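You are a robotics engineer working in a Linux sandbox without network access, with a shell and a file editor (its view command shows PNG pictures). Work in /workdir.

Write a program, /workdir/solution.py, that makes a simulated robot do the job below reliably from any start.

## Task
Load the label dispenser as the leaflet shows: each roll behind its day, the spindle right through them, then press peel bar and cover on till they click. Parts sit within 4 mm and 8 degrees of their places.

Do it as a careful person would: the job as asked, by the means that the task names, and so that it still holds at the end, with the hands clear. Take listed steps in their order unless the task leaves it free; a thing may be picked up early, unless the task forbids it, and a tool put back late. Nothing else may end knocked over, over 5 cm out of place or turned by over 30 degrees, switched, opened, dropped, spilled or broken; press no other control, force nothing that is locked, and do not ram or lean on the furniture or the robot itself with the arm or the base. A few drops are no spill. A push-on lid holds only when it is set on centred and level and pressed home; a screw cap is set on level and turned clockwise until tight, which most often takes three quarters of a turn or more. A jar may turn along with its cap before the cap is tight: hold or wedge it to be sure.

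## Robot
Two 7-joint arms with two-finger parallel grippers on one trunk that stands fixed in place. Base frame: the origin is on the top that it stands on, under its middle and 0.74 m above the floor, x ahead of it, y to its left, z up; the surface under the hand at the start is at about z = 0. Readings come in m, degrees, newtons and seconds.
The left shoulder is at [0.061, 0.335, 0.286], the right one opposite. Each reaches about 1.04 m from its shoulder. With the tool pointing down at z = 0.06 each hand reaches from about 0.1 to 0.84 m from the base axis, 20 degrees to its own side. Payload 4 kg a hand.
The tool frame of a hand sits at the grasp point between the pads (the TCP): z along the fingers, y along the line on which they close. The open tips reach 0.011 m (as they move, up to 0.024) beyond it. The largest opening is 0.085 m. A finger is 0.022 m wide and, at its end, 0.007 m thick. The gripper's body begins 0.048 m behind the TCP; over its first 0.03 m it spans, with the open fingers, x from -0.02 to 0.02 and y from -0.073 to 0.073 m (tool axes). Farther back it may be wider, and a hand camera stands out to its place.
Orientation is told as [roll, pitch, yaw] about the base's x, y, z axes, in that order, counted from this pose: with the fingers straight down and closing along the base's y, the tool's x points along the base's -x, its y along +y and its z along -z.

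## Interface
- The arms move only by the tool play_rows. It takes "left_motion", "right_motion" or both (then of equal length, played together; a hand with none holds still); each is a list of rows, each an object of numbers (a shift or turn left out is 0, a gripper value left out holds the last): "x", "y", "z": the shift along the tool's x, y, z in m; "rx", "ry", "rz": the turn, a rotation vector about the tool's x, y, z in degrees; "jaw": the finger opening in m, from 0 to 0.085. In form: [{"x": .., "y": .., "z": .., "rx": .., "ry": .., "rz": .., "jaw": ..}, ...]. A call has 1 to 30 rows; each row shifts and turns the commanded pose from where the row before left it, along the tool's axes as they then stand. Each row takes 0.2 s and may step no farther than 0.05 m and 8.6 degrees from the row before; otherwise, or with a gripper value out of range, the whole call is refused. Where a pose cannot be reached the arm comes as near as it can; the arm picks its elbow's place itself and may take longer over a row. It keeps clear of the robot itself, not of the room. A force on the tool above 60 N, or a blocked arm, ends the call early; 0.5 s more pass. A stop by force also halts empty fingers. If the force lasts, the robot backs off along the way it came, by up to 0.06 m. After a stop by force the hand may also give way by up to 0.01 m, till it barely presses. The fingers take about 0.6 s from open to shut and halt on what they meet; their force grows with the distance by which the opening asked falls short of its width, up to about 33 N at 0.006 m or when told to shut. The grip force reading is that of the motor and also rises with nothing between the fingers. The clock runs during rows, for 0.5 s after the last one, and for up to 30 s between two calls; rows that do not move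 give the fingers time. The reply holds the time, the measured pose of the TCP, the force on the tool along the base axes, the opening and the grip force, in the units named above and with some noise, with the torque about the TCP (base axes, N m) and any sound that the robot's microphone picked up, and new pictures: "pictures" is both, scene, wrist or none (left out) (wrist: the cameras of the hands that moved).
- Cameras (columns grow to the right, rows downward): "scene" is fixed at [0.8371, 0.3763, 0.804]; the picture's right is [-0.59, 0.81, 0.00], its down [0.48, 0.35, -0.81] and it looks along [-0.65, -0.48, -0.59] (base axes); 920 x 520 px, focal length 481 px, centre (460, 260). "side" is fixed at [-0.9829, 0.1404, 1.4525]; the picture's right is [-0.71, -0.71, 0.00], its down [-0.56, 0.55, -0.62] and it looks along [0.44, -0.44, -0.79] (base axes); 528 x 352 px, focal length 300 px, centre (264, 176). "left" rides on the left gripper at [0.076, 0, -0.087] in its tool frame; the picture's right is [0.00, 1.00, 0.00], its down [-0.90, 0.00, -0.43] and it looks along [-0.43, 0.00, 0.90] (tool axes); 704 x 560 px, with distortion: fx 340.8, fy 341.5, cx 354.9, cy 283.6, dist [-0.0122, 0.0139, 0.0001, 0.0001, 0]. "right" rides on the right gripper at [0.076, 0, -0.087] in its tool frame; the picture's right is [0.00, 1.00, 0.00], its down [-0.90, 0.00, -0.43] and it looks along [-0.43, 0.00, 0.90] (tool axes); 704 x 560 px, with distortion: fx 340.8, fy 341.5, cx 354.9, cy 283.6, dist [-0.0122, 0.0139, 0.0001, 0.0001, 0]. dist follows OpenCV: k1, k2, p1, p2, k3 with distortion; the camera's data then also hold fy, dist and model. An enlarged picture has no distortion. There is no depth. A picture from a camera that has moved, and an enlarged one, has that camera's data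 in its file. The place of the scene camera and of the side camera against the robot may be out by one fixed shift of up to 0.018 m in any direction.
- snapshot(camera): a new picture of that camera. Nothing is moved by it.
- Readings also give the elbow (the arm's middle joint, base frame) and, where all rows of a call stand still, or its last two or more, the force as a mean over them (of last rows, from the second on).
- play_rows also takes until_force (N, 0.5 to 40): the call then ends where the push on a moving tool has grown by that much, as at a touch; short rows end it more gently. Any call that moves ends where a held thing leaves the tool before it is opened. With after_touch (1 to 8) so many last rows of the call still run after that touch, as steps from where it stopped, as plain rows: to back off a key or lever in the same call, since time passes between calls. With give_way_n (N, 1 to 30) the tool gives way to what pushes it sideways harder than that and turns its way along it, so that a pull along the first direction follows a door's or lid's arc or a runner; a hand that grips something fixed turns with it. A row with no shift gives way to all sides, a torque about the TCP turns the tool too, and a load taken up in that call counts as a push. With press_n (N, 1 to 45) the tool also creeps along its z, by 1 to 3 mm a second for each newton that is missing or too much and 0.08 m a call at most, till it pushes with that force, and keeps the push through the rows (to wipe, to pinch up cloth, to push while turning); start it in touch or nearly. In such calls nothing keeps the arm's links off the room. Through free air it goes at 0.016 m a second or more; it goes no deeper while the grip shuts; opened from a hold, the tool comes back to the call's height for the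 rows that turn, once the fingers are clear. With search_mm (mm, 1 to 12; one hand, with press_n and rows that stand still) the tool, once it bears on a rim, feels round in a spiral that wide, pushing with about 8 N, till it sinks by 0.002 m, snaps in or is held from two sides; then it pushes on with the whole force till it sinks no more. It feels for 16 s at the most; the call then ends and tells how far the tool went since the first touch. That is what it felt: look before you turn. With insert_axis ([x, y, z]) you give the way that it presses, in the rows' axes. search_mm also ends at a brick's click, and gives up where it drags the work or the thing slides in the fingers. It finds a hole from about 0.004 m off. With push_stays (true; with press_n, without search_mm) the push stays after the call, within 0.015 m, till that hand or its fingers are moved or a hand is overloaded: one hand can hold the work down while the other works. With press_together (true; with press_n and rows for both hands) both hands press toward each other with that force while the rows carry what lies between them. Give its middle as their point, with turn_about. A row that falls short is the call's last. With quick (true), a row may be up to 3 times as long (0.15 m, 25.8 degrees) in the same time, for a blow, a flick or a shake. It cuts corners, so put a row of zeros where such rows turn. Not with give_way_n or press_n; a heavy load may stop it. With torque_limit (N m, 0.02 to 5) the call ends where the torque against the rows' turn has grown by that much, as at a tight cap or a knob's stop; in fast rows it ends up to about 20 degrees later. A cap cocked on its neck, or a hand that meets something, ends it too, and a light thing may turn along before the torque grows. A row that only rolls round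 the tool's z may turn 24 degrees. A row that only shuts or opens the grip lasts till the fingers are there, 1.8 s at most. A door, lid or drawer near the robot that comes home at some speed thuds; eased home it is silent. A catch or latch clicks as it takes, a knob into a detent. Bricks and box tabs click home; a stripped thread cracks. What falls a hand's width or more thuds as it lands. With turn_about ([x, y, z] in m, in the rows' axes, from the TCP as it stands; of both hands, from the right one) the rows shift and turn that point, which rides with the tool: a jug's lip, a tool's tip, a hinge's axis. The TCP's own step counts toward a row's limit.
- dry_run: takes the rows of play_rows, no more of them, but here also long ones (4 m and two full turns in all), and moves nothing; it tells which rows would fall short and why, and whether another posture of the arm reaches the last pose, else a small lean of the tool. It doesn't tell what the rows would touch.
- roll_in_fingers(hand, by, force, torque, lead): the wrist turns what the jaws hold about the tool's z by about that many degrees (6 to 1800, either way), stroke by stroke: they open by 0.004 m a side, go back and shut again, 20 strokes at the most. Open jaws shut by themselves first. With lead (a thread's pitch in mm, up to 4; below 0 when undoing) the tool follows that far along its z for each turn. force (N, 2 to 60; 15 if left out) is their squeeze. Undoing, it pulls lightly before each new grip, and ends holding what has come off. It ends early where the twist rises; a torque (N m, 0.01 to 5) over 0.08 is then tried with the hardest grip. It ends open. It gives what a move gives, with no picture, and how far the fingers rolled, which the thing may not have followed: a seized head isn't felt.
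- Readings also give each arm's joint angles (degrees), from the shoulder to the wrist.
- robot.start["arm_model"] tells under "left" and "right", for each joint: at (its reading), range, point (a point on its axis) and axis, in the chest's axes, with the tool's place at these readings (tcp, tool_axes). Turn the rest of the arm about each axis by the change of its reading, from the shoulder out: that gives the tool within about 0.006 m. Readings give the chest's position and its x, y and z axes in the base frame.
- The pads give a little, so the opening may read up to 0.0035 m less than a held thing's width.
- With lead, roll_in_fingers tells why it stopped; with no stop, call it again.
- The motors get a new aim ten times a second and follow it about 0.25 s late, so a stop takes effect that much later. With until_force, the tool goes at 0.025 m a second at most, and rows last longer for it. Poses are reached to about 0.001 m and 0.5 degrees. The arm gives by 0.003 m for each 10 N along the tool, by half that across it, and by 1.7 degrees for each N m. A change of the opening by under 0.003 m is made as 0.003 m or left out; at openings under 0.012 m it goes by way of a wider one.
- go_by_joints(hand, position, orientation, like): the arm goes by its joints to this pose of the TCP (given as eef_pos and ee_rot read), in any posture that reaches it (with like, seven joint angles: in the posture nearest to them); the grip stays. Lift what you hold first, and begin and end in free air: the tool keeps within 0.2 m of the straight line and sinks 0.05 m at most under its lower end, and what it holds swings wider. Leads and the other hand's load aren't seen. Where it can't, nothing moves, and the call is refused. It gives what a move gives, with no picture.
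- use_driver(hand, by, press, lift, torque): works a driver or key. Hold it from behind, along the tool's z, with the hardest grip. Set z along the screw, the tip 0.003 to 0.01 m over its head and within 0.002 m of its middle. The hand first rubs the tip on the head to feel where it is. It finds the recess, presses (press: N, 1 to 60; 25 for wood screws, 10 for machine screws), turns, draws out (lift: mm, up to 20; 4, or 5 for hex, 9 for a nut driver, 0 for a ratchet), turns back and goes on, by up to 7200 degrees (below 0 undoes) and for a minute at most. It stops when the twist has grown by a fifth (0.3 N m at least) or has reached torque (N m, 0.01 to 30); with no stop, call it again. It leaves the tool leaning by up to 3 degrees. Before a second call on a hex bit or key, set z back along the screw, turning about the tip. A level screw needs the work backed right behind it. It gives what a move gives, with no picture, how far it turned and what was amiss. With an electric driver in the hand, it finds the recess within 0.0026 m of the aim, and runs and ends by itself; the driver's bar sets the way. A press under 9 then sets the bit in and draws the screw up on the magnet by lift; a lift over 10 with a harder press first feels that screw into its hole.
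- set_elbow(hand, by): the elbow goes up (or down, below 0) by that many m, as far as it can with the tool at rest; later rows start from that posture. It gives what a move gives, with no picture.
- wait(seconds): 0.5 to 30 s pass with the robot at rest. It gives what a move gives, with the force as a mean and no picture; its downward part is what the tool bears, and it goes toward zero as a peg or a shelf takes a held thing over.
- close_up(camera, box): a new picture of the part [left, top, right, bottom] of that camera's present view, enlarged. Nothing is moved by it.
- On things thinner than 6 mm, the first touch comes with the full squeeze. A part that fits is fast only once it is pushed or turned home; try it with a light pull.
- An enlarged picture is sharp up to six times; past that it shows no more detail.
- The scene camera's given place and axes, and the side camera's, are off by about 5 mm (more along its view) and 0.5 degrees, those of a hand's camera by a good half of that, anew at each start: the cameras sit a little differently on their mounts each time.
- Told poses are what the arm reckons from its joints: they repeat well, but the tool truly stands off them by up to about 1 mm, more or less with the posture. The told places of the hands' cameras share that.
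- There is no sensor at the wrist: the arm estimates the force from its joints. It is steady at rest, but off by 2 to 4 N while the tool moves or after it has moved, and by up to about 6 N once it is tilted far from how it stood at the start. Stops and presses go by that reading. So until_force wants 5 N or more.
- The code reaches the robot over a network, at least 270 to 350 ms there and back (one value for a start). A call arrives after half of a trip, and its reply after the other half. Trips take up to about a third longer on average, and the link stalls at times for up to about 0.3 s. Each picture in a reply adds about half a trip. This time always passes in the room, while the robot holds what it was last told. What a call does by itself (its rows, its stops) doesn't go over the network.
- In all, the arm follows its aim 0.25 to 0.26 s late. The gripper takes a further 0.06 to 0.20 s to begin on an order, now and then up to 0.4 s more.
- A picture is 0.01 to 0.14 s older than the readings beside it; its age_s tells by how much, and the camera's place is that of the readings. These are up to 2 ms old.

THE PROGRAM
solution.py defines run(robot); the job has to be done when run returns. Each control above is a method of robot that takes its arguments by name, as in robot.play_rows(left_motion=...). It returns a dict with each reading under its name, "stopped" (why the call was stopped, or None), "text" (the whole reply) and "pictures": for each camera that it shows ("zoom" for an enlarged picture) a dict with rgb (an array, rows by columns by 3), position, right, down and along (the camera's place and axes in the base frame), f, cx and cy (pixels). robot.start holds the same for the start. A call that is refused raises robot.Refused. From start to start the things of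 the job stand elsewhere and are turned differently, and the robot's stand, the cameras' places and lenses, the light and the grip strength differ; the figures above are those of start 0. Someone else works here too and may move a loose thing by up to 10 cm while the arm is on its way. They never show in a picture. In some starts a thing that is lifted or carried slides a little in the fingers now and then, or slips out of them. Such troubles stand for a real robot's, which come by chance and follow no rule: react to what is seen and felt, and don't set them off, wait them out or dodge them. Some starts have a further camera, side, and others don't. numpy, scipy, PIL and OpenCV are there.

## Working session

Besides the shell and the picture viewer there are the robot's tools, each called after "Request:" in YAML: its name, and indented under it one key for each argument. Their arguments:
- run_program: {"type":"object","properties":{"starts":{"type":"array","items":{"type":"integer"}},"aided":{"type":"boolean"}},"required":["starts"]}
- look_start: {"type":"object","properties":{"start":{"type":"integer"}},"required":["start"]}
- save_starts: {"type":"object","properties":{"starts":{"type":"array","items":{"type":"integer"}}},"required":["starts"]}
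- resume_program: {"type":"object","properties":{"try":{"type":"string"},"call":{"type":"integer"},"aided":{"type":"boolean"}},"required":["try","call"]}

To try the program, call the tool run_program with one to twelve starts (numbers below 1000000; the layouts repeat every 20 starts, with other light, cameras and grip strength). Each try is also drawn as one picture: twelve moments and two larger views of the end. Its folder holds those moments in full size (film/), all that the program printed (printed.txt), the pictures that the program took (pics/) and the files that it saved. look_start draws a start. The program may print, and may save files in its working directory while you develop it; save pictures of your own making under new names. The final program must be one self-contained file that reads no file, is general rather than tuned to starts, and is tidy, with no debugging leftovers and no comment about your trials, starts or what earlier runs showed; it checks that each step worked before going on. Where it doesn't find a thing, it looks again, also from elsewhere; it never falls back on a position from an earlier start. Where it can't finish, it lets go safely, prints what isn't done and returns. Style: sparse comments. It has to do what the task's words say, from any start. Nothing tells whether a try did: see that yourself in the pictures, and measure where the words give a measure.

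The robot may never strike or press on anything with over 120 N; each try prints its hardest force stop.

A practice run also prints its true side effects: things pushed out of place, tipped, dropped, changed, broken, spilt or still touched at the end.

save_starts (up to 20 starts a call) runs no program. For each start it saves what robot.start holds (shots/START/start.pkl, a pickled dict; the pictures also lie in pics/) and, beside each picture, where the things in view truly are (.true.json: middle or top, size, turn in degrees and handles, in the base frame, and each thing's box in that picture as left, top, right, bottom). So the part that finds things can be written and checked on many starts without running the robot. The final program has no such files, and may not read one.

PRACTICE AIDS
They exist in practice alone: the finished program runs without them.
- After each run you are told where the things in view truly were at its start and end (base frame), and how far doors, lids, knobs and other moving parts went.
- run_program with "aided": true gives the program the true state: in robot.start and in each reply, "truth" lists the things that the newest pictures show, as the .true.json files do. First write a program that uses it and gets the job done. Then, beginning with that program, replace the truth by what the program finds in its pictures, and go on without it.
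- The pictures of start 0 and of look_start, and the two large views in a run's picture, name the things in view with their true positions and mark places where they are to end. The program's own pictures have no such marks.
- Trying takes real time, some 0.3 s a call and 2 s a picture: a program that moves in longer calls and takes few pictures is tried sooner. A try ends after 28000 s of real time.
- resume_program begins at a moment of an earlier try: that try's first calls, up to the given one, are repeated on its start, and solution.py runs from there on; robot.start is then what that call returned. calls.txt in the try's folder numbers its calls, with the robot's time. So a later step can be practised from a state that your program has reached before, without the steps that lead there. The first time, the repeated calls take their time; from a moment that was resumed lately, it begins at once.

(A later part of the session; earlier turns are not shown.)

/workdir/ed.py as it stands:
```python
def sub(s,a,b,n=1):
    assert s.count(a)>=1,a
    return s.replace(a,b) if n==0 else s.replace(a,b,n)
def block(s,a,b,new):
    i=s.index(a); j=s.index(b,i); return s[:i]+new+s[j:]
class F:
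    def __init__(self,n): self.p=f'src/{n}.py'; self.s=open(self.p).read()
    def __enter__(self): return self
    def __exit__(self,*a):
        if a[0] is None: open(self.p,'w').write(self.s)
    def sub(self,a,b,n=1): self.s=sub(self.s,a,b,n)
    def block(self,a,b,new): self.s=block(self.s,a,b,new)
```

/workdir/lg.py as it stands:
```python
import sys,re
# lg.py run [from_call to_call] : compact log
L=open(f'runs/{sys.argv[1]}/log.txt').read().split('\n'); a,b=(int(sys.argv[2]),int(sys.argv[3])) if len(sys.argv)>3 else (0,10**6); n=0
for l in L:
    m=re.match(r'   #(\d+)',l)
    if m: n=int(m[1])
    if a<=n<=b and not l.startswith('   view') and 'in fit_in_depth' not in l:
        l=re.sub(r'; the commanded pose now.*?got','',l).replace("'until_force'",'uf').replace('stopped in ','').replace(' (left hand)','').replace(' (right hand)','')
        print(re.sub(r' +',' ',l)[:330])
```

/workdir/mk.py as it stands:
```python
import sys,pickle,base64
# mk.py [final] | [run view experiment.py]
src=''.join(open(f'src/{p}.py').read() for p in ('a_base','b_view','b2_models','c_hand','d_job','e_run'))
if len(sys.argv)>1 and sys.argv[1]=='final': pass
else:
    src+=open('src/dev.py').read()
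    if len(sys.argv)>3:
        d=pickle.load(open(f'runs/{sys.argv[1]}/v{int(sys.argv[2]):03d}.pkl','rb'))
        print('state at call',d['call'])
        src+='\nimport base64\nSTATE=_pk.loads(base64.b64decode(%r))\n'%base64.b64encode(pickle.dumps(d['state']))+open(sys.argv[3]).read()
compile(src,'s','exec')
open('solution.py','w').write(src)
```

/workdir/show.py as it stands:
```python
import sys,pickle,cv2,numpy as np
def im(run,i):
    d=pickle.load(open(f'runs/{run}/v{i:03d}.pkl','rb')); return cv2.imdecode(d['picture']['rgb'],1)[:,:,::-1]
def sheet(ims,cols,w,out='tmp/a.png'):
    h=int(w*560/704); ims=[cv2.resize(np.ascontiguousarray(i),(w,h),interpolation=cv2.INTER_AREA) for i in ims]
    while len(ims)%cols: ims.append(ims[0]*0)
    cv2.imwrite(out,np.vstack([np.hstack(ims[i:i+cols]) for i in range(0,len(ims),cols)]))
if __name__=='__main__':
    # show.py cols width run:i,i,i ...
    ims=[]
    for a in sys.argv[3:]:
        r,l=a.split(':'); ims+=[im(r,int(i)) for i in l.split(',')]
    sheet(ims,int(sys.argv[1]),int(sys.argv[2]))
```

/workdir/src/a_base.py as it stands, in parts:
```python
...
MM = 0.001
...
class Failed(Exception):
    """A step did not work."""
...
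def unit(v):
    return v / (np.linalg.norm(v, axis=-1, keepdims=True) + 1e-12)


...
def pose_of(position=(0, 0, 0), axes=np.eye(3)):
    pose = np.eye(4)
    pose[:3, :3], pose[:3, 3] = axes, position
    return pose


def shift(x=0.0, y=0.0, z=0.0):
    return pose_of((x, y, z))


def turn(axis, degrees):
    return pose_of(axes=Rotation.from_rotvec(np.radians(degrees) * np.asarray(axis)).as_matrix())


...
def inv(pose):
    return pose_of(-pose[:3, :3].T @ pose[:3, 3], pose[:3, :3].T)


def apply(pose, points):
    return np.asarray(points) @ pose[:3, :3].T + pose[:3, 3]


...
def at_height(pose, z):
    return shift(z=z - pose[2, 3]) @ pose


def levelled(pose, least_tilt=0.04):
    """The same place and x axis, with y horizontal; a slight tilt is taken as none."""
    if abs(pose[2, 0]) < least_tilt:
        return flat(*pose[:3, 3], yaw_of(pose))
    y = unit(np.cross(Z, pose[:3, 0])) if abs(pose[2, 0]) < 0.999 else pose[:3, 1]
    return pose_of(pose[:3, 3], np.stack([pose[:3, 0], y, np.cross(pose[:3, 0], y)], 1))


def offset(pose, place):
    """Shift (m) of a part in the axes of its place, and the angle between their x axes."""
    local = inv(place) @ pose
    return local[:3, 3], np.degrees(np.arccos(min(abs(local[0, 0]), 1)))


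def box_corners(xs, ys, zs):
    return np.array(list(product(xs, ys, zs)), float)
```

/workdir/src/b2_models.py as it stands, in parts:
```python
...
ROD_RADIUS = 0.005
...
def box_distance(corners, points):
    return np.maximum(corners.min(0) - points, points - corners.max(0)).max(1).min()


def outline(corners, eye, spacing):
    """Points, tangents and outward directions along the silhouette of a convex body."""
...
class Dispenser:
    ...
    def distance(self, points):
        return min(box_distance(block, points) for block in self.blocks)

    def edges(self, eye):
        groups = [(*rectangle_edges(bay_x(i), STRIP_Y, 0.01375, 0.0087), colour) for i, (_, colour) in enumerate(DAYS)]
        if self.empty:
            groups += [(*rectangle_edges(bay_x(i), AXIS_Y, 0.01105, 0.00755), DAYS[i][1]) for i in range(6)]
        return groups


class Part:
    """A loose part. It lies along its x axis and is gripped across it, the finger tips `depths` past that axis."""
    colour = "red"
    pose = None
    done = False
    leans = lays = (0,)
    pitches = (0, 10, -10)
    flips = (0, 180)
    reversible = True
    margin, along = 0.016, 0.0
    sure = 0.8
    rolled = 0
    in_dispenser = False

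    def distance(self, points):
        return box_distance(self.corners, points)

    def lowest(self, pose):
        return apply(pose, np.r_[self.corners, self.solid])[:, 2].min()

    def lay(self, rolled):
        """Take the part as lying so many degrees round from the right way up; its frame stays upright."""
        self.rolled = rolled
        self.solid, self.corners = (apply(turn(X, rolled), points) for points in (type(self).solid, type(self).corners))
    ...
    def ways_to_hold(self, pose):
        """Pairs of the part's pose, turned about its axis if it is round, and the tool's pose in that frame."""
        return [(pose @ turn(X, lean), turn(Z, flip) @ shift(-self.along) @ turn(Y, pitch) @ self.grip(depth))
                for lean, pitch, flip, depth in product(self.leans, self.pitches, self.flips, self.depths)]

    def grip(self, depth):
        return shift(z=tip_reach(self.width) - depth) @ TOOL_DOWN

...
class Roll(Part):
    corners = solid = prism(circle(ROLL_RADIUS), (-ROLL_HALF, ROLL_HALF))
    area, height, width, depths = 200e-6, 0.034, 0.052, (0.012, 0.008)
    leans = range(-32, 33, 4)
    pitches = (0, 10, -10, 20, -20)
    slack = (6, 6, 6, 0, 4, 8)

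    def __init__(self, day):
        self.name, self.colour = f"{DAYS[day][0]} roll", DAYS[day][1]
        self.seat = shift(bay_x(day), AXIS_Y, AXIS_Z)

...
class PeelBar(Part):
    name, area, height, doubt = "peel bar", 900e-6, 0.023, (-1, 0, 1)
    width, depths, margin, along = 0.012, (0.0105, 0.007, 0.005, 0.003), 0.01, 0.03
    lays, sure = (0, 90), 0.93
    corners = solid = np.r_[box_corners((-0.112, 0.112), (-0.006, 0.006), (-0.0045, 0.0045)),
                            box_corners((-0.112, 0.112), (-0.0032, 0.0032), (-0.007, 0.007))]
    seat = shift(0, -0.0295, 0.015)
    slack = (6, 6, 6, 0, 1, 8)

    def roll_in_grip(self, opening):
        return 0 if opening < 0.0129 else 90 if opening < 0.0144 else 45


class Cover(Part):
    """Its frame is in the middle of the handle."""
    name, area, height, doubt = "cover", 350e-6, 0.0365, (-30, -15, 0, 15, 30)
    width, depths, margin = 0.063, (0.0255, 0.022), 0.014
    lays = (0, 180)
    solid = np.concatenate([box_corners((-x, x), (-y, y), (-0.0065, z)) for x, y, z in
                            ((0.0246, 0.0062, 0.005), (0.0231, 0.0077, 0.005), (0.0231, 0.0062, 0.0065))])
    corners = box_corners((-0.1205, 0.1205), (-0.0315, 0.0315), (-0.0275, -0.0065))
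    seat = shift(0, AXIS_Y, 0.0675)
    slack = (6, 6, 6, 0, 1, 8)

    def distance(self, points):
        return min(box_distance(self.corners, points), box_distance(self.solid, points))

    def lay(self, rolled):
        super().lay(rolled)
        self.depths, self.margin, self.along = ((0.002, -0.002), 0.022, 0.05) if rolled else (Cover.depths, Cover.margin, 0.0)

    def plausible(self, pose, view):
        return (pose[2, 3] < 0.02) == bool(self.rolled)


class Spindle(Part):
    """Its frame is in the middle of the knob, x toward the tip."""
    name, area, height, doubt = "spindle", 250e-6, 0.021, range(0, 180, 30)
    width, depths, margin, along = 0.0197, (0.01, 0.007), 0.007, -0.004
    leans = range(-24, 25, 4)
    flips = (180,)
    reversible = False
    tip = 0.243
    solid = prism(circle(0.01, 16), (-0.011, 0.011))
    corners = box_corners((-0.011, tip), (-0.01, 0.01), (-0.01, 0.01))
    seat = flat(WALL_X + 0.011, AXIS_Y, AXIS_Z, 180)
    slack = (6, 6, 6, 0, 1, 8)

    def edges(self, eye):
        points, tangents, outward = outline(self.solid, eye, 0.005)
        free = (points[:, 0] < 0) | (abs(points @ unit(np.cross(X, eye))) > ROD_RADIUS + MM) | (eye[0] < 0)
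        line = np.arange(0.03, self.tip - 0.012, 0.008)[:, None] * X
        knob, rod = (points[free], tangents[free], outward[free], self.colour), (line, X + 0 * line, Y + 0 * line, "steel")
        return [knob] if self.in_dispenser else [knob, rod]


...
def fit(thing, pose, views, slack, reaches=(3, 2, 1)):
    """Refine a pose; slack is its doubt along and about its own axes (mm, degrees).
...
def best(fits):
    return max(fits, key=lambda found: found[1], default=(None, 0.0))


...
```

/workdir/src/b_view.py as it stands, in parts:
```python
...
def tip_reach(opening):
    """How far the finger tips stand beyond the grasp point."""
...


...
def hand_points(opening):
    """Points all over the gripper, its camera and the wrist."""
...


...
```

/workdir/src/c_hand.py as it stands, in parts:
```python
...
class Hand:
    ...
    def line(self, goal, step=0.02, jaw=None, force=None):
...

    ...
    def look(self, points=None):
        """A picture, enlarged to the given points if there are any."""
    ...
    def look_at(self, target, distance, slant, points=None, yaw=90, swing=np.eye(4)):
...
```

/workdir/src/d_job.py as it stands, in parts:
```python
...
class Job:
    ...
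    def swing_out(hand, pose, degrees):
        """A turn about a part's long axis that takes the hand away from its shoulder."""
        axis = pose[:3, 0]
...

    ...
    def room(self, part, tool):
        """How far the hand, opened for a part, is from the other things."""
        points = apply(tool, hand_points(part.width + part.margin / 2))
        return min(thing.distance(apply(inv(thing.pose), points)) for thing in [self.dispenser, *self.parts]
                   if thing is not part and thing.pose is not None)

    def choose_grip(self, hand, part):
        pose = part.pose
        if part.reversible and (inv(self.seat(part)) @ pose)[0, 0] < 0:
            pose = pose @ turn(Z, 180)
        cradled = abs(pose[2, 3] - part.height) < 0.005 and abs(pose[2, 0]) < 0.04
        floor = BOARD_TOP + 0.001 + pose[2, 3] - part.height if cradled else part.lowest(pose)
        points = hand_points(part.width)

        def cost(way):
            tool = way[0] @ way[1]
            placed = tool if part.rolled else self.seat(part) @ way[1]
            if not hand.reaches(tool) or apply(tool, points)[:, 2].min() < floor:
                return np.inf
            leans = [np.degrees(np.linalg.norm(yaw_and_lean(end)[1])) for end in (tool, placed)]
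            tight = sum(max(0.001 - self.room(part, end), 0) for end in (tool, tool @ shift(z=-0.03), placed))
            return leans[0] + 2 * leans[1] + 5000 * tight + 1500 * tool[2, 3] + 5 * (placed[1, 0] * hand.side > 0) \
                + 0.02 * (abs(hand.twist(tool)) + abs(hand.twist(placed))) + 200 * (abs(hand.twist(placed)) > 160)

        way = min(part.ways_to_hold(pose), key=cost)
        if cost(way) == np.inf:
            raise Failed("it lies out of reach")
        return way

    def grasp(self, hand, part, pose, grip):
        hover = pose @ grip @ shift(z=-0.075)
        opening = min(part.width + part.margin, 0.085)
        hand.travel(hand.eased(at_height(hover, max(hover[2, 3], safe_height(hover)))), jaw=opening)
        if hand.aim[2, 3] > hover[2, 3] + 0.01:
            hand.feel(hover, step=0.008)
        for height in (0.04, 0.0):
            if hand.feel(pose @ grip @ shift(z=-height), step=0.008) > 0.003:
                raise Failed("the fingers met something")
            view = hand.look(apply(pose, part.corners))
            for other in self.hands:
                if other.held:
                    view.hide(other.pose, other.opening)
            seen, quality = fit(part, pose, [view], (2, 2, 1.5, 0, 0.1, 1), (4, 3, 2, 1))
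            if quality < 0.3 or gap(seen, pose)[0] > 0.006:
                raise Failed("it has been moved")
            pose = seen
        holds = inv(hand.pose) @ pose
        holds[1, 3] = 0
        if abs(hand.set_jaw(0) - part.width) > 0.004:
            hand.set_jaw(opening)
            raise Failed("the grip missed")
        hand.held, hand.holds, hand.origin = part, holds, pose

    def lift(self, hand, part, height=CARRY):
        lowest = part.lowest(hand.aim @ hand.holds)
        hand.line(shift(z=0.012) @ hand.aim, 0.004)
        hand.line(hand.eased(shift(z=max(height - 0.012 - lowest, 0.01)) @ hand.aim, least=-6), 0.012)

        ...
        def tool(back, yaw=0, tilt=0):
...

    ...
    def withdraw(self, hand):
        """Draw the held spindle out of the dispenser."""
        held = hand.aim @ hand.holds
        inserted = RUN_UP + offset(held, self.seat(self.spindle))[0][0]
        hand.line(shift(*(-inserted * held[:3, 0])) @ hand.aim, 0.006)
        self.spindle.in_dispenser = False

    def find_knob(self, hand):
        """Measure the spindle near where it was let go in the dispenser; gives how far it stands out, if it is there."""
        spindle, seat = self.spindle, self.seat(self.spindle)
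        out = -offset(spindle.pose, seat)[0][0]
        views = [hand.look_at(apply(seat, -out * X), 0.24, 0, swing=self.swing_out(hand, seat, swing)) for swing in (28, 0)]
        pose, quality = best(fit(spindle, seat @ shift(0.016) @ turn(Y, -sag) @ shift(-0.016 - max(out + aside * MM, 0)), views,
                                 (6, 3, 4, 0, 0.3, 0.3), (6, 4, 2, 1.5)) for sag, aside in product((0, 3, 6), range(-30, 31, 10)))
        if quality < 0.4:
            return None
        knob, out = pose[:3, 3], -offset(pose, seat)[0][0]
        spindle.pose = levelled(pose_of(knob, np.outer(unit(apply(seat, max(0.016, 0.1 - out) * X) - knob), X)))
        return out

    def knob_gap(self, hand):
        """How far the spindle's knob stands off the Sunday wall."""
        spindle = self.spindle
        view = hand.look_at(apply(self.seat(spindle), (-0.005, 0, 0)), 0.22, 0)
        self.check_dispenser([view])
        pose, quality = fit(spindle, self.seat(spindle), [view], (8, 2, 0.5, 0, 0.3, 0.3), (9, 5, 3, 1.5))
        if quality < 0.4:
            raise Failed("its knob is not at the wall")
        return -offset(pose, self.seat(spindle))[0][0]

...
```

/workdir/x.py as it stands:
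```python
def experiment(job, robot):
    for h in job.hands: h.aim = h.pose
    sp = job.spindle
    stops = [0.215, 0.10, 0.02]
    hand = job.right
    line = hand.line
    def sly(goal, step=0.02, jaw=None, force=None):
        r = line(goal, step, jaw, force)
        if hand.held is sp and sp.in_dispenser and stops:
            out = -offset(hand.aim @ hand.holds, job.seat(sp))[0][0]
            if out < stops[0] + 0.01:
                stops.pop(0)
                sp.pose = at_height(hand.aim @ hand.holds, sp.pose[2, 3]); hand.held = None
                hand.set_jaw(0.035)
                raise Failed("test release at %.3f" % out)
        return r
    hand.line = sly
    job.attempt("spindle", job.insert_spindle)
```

```bash
cd /workdir && python3 lg.py 032_start12 | cut -c1-200 | awk '/PRINT spindle/{p=1} p' | head -22; grep "view" runs/032_start12/log.txt | sed -n 12,20p | tr '\n' ' '; python3 show.py 4 400 032_start12:13,14,15,16,17,18,19,20
```

```text
PRINT spindle: test release at 0.222
 #43 t=505 r [ 281.9 -260.5 139.9] [-6.1, 6.6, -90.9] F[0.7, -1.4, -0.7] w35.1 j0 10 -7 134 -9 41 88 
 #44 t=509 r [234.6 81. 163.4] [-0.2, 20.4, -90.1] F[-0.2, -2.3, 0.4] w85.2 j46 20 -17 117 -8 25 35 
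fit dispenser in see_dispenser v[14]: [256. 95.3 7.8] yaw -90.56 tilt 0.00 q=0.94 moved [ 1.6 0. -0.2 0. 0. -0.1]
 #46 t=514 r [ 335.4 -284.3 144. ] [-30.3, 22.8, -103.0] F[-0.1, 1.0, -0.5] w85.2 j-26 34 -19 110 -12 67 98 
 #48 t=516 r [ 287.4 -280.2 158.9] [-5.3, 23.7, -92.3] F[0.4, -0.1, 0.3] w85.2 j-38 13 -25 133 -22 47 119 
 #50 t=519 r [ 292.2 -268.2 100.4] [-8.0, 6.5, -90.4] F[0.8, -1.1, 0.5] w26.4 j-7 19 -16 134 -3 34 85 
 #51 t=522 r [ 286.5 -264.3 64.8] [-7.9, 6.5, -90.4] {uf: 7} F[0.3, -0.8, 0.7] w26.4 j-5 25 -15 137 -2 24 83 
fit spindle in grasp v[17]: [ 278.7 -254.4 9. ] yaw 89.04 tilt 6.21 q=0.94 moved [ 0.1 0.2 -0.1 0. -0. -0.4]
 #53 t=524 r [ 283. -262. 41.6] [-7.9, 6.5, -90.9] {uf: 7} F[0.9, -0.7, 1.1] w26.4 j-3 30 -14 139 -2 18 82 row 5: TOUCH
 #54 t=526 r [ 283.2 -262. 41.6] [-7.9, 6.5, -90.9] {uf: 7} F[0.6, -0.1, 1.5] w26.4 j-4 30 -14 139 -1 18 82 row 2: TOUCH
PRINT spindle: the fingers met something
 #55 t=528 r [ 282.9 -261.8 139.4] [-8.1, 6.1, -90.9] F[1.3, -0.6, -0.1] w26.4 j-8 12 -18 132 -5 43 84 
 #56 t=532 r [234.9 78.1 162.8] [0.0, 20.4, -90.1] F[-0.3, -1.5, 0.1] w84.9 j41 20 -23 118 -3 24 30 
fit dispenser in see_dispenser v[18]: [256.2 95. 7.7] yaw -90.61 tilt 0.00 q=0.92 moved [ 0.3 0.2 -0.3 0. 0. -0.1]
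 #58 t=536 r [ 333.9 -286.5 145. ] [-30.8, 22.8, -103.1] F[-0.6, 0.1, 0.8] w84.9 j-33 36 -29 109 -7 67 92 
 #60 t=539 r [ 286.6 -281.7 158.8] [-4.5, 24.1, -92.1] F[-0.5, -2.3, 0.7] w84.9 j-51 14 -39 133 -19 45 115 
 #62 t=542 r [ 292.4 -268.2 100.1] [-8.1, 6.1, -90.7] F[0.3, 0.1, 1.2] w26.4 j-13 20 -23 133 1 34 78 
 #63 t=544 r [ 287.2 -264.5 65.3] [-8.1, 6.1, -90.6] {uf: 7} F[0.5, -1.4, 1.3] w26.4 j-9 26 -21 136 4 25 75 
fit spindle in grasp v[21]: [ 278.8 -254.3 9.2] yaw 88.81 tilt 5.94 q=0.96 moved [ 0.2 0.1 -0.8 0. -0. -0.6]
 #65 t=547 r [ 283.1 -261.7 41.7] [-8.1, 6.0, -91.2] {uf: 7} F[-0.4, -0.6, 1.9] w26.4 j-7 30 -18 138 6 19 73 row 5: TOUCH
 #66 t=548 r [ 283.2 -261.7 41.7] [-8.1, 6.0, -91.2] {uf: 7} F[0.4, -0.4, 2.1] w26.4 j-7 30 -18 138 6 19 73 row 2: TOUCH
   view 12 (call 33)    view 13 (call 35)    view 14 (call 45)    view 15 (call 47)    view 16 (call 49)    view 17 (call 52)    view 18 (call 57)    view 19 (call 59)    view 20 (call 61) 
```

View /workdir/tmp/a.png

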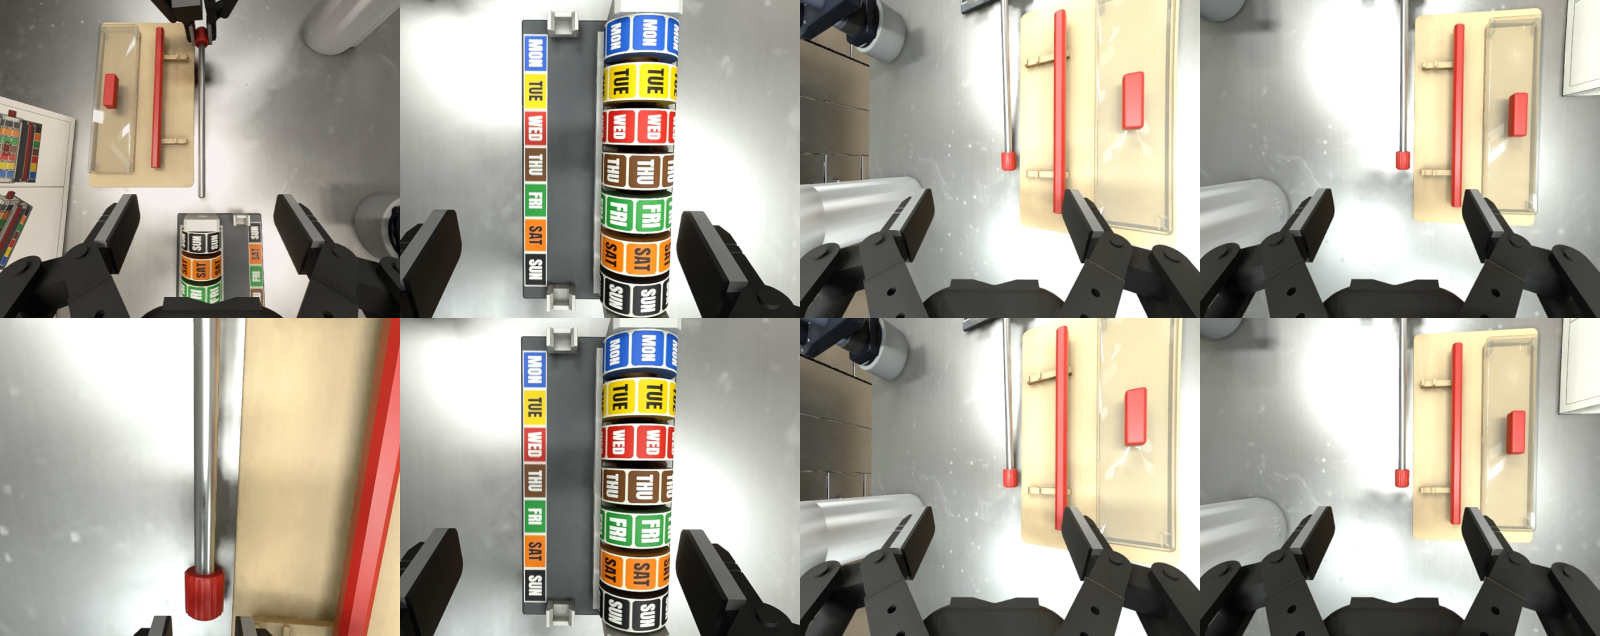

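```bash
cd /workdir && cat > tmp/p.py <<'EOF'
from ed import *
with F('b2_models') as f:
    f.sub("    margin, along = 0.016, 0.0\n","    margin, alongs = 0.016, (0,)\n")
    f.sub("    in_dispenser = False\n","    in_dispenser = False\n    bumps = ()  # where the tool stood when it met something on its way to the part\n")
    f.sub('''turn(Z, flip) @ shift(-self.along) @ turn(Y, pitch) @ self.grip(depth))
                for lean, pitch, flip, depth in product(self.leans, self.pitches, self.flips, self.depths)]''','''turn(Z, flip) @ shift(-along) @ turn(Y, pitch) @ self.grip(depth))
                for lean, flip, along, pitch, depth in product(self.leans, self.flips, self.alongs, self.pitches, self.depths)]''')
    f.sub("width, depths, margin, along = 0.012, (0.0105, 0.007, 0.005, 0.003), 0.01, 0.03","width, depths, margin, alongs = 0.012, (0.0105, 0.007, 0.005, 0.003, 0.001), 0.01, (0.03,)")
    f.sub("    width, depths, margin = 0.063, (0.0255, 0.022), 0.014\n","    width, depths, margin, alongs = 0.063, (0.025, 0.022, 0.017), 0.014, (0, 0.03)\n")
    f.sub("self.depths, self.margin, self.along = ((0.002, -0.002), 0.022, 0.05) if rolled else (Cover.depths, Cover.margin, 0.0)",
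          "self.depths, self.margin, self.alongs = (((0.002, -0.002, -0.008), 0.022, (0.05,)) if rolled\n                                                 else (Cover.depths, Cover.margin, Cover.alongs))")
    f.sub("width, depths, margin, along = 0.0197, (0.01, 0.007), 0.007, -0.004","width, depths, margin, alongs = 0.0197, (0.01, 0.007, 0.003), 0.007, (-0.004,)")
    f.sub("0.052, (0.012, 0.008)","0.052, (0.012, 0.008, 0.004)")
with F('d_job') as f:
    f.block('        """How far the hand, opened for a part','    def choose_grip','''        """How far the hand, opened for a part, is from the other things and from what it has met there before."""
        points, tip = apply(tool, hand_points(part.width + part.margin / 2)), tip_reach(part.width)
        met = box_corners((-0.014, 0.014), (-0.07, 0.07), (tip, tip + 0.04))
        return min(*(thing.distance(apply(inv(thing.pose), points)) for thing in [self.dispenser, *self.parts]
                     if thing is not part and thing.pose is not None),
                   *(box_distance(met, apply(inv(bump), points)) for bump in part.bumps), 0.1)

''')
    f.sub("1500 * tool[2, 3] + 5","1500 * tool[2, 3] + 200 * abs(way[1][0, 3]) + 5")
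    f.sub('''step=0.008) > 0.003:
                raise Failed("the fingers met something")
            view = hand.look(apply''','''step=0.008) > 0.003:
                part.bumps += (hand.pose,)
                raise Failed("the fingers met something")
            view = hand.look(apply''')
    f.sub("        hand.held, hand.holds, hand.origin = part, holds, pose\n","        hand.held, hand.holds, hand.origin, part.bumps = part, holds, pose, ()\n")
EOF
PYTHONPATH=. python3 tmp/p.py; sed -i 's/stops = \[0.215, 0.10, 0.02\]/stops = [0.18, 0.10, 0.02]/' x.py; python3 mk.py 025_start12 65 x.py
```

```text
state at call 226
```

Request:
resume_program:
  try: "025_start12"
  call: 226
  aided: true

```text
start 12: the program crashed; ended at 600 s after 93 calls; force stops 0; side effects: dots rest is still touched; picture: runs/033_start12/film.png
truly, at the start (base frame, m): label dispenser middle [0.274, 0.101, 0.032], turned 120.0 degrees; monday label roll middle [0.247, 0.36, 0.034], turned 0.0 degrees; tuesday label roll middle [0.333, 0.276, 0.034], turned 0.0 degrees; wednesday label roll middle [0.333, 0.444, 0.034], turned 0.0 degrees; thursday label roll middle [0.247, 0.304, 0.034], turned 0.0 degrees; friday label roll middle [0.333, 0.388, 0.034], turned 0.0 degrees; saturday label roll middle [0.247, 0.416, 0.034], turned 0.0 degrees; sunday label roll middle [0.333, 0.332, 0.034], turned 0.0 degrees; roll spindle middle [0.314, -0.202, 0.021], turned 180.0 degrees; peel bar middle [0.348, -0.2, 0.023], turned -90.0 degrees; dispenser cover middle [0.415, -0.2, 0.025], turned -90.0 degrees; label dispenser leaflet middle [0.582, 0.04, 0.133], turned -90.0 degrees; parts rest middle [0.373, -0.2, 0.01], turned -90.0 degrees; roll board middle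 [0.29, 0.36, 0.007], turned -90.0 degrees; rinse pipe middle [0.52, 0.45, -0.155], turned -90.0 degrees
truly, at the end (base frame, m): label dispenser middle [0.256, 0.096, 0.032], turned -90.0 degrees; monday label roll middle [0.283, 0.187, 0.036], turned 0.0 degrees; tuesday label roll middle [0.283, 0.157, 0.035], turned 180.0 degrees; wednesday label roll middle [0.283, 0.127, 0.035], turned 179.0 degrees; thursday label roll middle [0.283, 0.097, 0.036], turned 0.0 degrees; friday label roll middle [0.282, 0.067, 0.035], turned 180.0 degrees; saturday label roll middle [0.282, 0.037, 0.036], turned 0.0 degrees; sunday label roll middle [0.282, 0.007, 0.035], turned 180.0 degrees; roll spindle middle [0.281, -0.096, 0.025], turned 155.0 degrees; peel bar middle [0.348, -0.2, 0.023], turned -90.0 degrees; dispenser cover middle [0.415, -0.2, 0.025], turned -90.0 degrees; parts rest middle [0.374, -0.2, 0.01], turned -90.0 degrees; pump jar middle [0.19, -0.28, -0.133], turned -90.0 degrees; scrap dish middle [0.185, -0.11, -0.172], turned -90.0 degrees; roll board middle [0.289, 0.36, 0.007], turned -90.0 degrees; label dispenser leaflet middle [0.582, 0.04, 0.133], turned -90.0 degrees
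spindle: test release at 0.180
spindle: the fingers met something
spindle: the fingers met something
spindle: the fingers met something
spindle: the fingers met something
Traceback (most recent call last):
  File "solution.py", line 1659, in run
    experiment(job, robot)
    ~~~~~~~~~~^^^^^^^^^^^^
  File "solution.py", line 1686, in experiment
    job.attempt("spindle", job.insert_spindle)
    ~~~~~~~~~~~^^^^^^^^^^^^^^^^^^^^^^^^^^^^^^^
  File "solution.py", line 1520, in attempt
    raise Failed(what)
<run_path>.Failed: spindle
```

```bash
cd /workdir && python3 lg.py 033_start12 | cut -c1-200 | awk '/PRINT spindle/{p=1} p' | grep -v "see_disp" | grep "TOUCH\|fit\|PRINT" | head -22;  python3 show.py 2 700 033_start12:17,21
```

```text
PRINT spindle: test release at 0.180
fit spindle in grasp v[17]: [ 278.2 -211. 9.5] yaw 88.70 tilt 7.64 q=0.96 moved [ 0.5 0.2 0.5 -0. -0. -0.4]
 #55 t=528 r [ 282.1 -218.7 35.2] [-7.9, 7.5, -91.0] {uf: 7} F[1.1, -0.2, 0.5] w26.4 j4 31 -13 138 -8 16 81 row 5: TOUCH
 #56 t=529 r [ 282.2 -218.7 35.2] [-7.9, 7.5, -91.0] {uf: 7} F[0.1, -0.3, -0.1] w26.4 j4 31 -13 138 -8 16 81 row 2: TOUCH
PRINT spindle: the fingers met something
fit spindle in grasp v[21]: [ 278.1 -210.8 9.6] yaw 88.71 tilt 7.76 q=1.00 moved [ 0.9 0.4 1. -0. -0. -0.4]
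 #67 t=551 r [ 282.6 -219.3 35.1] [-7.5, 7.8, -91.2] {uf: 7} F[-0.5, -0.2, 0.9] w26.4 j1 32 -17 138 -2 15 75 row 5: TOUCH
 #68 t=552 r [ 283.1 -219.2 35.1] [-7.9, 7.5, -91.2] {uf: 7} F[-0.1, -0.6, 0.8] w26.4 j1 32 -17 138 -2 16 74 row 1: TOUCH
PRINT spindle: the fingers met something
fit spindle in grasp v[25]: [ 278.3 -210.9 9.7] yaw 88.77 tilt 7.42 q=0.98 moved [ 0.7 0.1 -0.1 0. -0. -0.4]
 #79 t=574 r [ 282.5 -218.8 35.1] [-7.9, 7.3, -91.3] {uf: 7} F[-0.4, -0.7, 1.7] w26.7 j-1 33 -22 137 8 16 63 row 5: TOUCH
 #80 t=575 r [ 282.7 -218.4 35.2] [-7.9, 7.3, -91.3] {uf: 7} F[-0.1, -0.9, 0.7] w26.7 j-1 33 -22 137 8 16 63 row 1: TOUCH
PRINT spindle: the fingers met something
fit spindle in grasp v[29]: [ 278.3 -211. 9.8] yaw 88.55 tilt 7.33 q=0.94 moved [ 0.6 0.3 -0. 0. -0. -0.6]
 #92 t=599 r [ 281.7 -218.8 35.2] [-8.0, 7.3, -91.4] {uf: 7} F[0.5, -0.5, 1.5] w26.4 j3 31 -15 138 -5 16 77 row 6: TOUCH
 #93 t=600 r [ 282.2 -218.7 35.1] [-8.0, 7.3, -91.5] {uf: 7} F[1.4, -0.4, 1.8] w26.4 j3 31 -15 138 -5 16 77 row 1: TOUCH
PRINT spindle: the fingers met something
```

View /workdir/tmp/a.png

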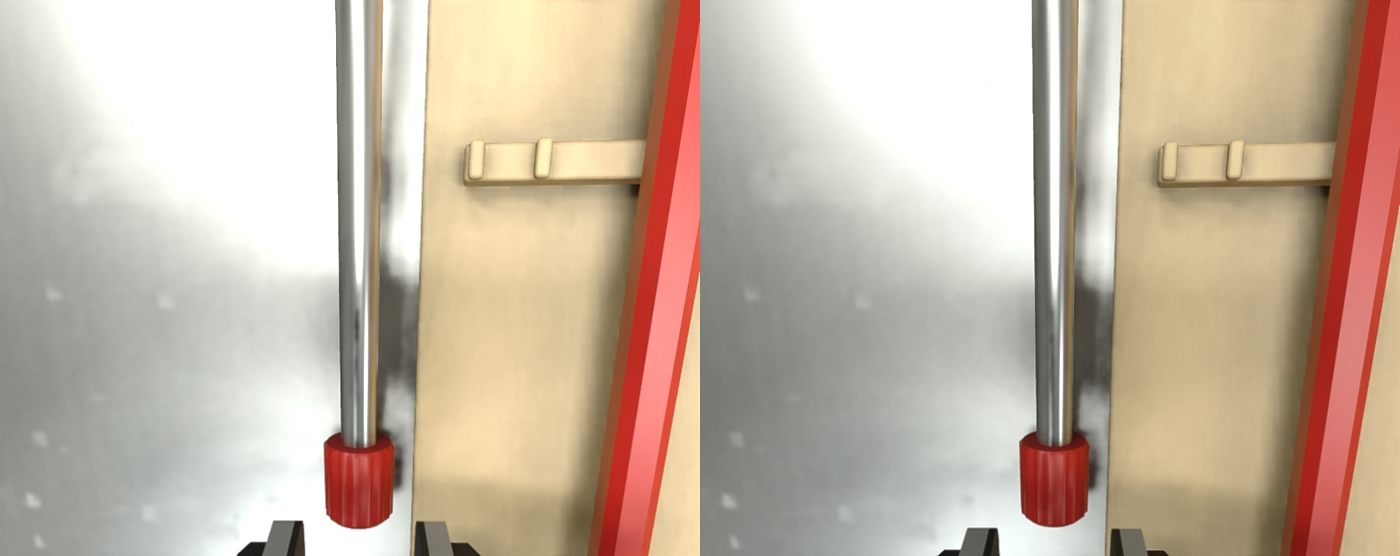

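```bash
cd /workdir && cat > tmp/p.py <<'EOF'
from ed import *
with F('d_job') as f:
    f.sub('''                part.bumps += (hand.pose,)
''','''                part.bumps += (hand.pose,)
                if not height and part.lowest(pose) < 0.004:
                    self.shove_clear(hand, part)
''')
    f.sub('''    def lift(self, hand''','''    def shove_clear(self, hand, part):
        """With the open fingers, shove a part that lies on the worktop away from the nearest board."""
        away, across = hand.aim[:2, 3] - self.clutter, unit(hand.aim[:3, 1] * (1, 1, 0))
        shove = shift(*np.copysign(0.016, (away @ across[:2] / (away ** 2).sum(1)).sum()) * across)
        hand.line(shift(z=0.002) @ hand.aim)
        hand.line(shove @ hand.aim, 0.002, force=8)
        part.pose = shove @ part.pose

    def lift(self, hand''')
    f.block('        spindle, seat = self.spindle, self.seat(self.spindle)\n        out =','    def knob_gap','''        def pointing_in(knob):
            return levelled(pose_of(knob, np.outer(unit(apply(seat, max(0.016, 0.1 - out) * X) - knob), X)))

        spindle, seat = self.spindle, self.seat(self.spindle)
        knob, out = spindle.pose[:3, 3], -offset(spindle.pose, seat)[0][0]
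        views = [hand.look_at(knob, 0.24, 0, swing=self.swing_out(hand, seat, swing)) for swing in (28, 0)]
        starts = apply(at_height(pose_of(knob, seat[:3, :3]), 0), MM * box_corners(range(-30, 31, 10), (-10, 0, 10), (10, 22, 34)))
        pose, quality = best(fit(spindle, pointing_in(start), views, (6, 4, 4, 0, 0.3, 0.3), (6, 4, 2, 1.5)) for start in starts)
        if quality < 0.4:
            return None
        spindle.pose = pointing_in(pose[:3, 3])
        return -offset(pose, seat)[0][0]

''')
with F('b2_models') as f:
    f.sub('''    def edges(self, eye):
        points, tangents, outward = outline(self.solid, eye, 0.005)
        free''','''    def lowest(self, pose):
        return min(pose[2, 3] - 0.01, apply(pose, self.tip * X)[2] - ROD_RADIUS)

    def edges(self, eye):
        points, tangents, outward = outline(self.solid, eye, 0.005)
        free''')
EOF
PYTHONPATH=. python3 tmp/p.py; python3 mk.py 025_start12 65 x.py
```

```text
state at call 226
```

Request:
resume_program:
  try: "025_start12"
  call: 226
  aided: true

```text
start 12: the program crashed; ended at 603 s after 91 calls; force stops 0; side effects: dots rod is still touched; picture: runs/034_start12/film.png
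truly, at the start (base frame, m): label dispenser middle [0.274, 0.101, 0.032], turned 120.0 degrees; monday label roll middle [0.247, 0.36, 0.034], turned 0.0 degrees; tuesday label roll middle [0.333, 0.276, 0.034], turned 0.0 degrees; wednesday label roll middle [0.333, 0.444, 0.034], turned 0.0 degrees; thursday label roll middle [0.247, 0.304, 0.034], turned 0.0 degrees; friday label roll middle [0.333, 0.388, 0.034], turned 0.0 degrees; saturday label roll middle [0.247, 0.416, 0.034], turned 0.0 degrees; sunday label roll middle [0.333, 0.332, 0.034], turned 0.0 degrees; roll spindle middle [0.314, -0.202, 0.021], turned 180.0 degrees; peel bar middle [0.348, -0.2, 0.023], turned -90.0 degrees; dispenser cover middle [0.415, -0.2, 0.025], turned -90.0 degrees; label dispenser leaflet middle [0.582, 0.04, 0.133], turned -90.0 degrees; parts rest middle [0.373, -0.2, 0.01], turned -90.0 degrees; roll board middle [0.29, 0.36, 0.007], turned -90.0 degrees; rinse pipe middle [0.52, 0.45, -0.155], turned -90.0 degrees
truly, at the end (base frame, m): label dispenser middle [0.256, 0.096, 0.032], turned -90.0 degrees; monday label roll middle [0.283, 0.187, 0.036], turned 0.0 degrees; tuesday label roll middle [0.283, 0.157, 0.035], turned 180.0 degrees; wednesday label roll middle [0.283, 0.127, 0.035], turned 179.0 degrees; thursday label roll middle [0.283, 0.097, 0.036], turned 0.0 degrees; friday label roll middle [0.282, 0.067, 0.035], turned 180.0 degrees; saturday label roll middle [0.282, 0.036, 0.036], turned -7.0 degrees; sunday label roll middle [0.282, 0.007, 0.035], turned 179.0 degrees; roll spindle middle [0.296, -0.095, 0.025], turned 176.0 degrees; peel bar middle [0.38, -0.196, 0.023], turned -87.0 degrees; dispenser cover middle [0.446, -0.193,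 0.025], turned -88.0 degrees; parts rest middle [0.405, -0.195, 0.01], turned -88.0 degrees; pump jar middle [0.19, -0.28, -0.133], turned -90.0 degrees; scrap dish middle [0.185, -0.11, -0.172], turned -90.0 degrees; roll board middle [0.289, 0.36, 0.007], turned -90.0 degrees; label dispenser leaflet middle [0.582, 0.04, 0.133], turned -90.0 degrees
spindle: test release at 0.180
spindle: the fingers met something
spindle: the fingers met something
spindle: the fingers met something
spindle: the fingers met something
Traceback (most recent call last):
  File "solution.py", line 1674, in run
    experiment(job, robot)
    ~~~~~~~~~~^^^^^^^^^^^^
  File "solution.py", line 1701, in experiment
    job.attempt("spindle", job.insert_spindle)
    ~~~~~~~~~~~^^^^^^^^^^^^^^^^^^^^^^^^^^^^^^^
  File "solution.py", line 1535, in attempt
    raise Failed(what)
<run_path>.Failed: spindle
```

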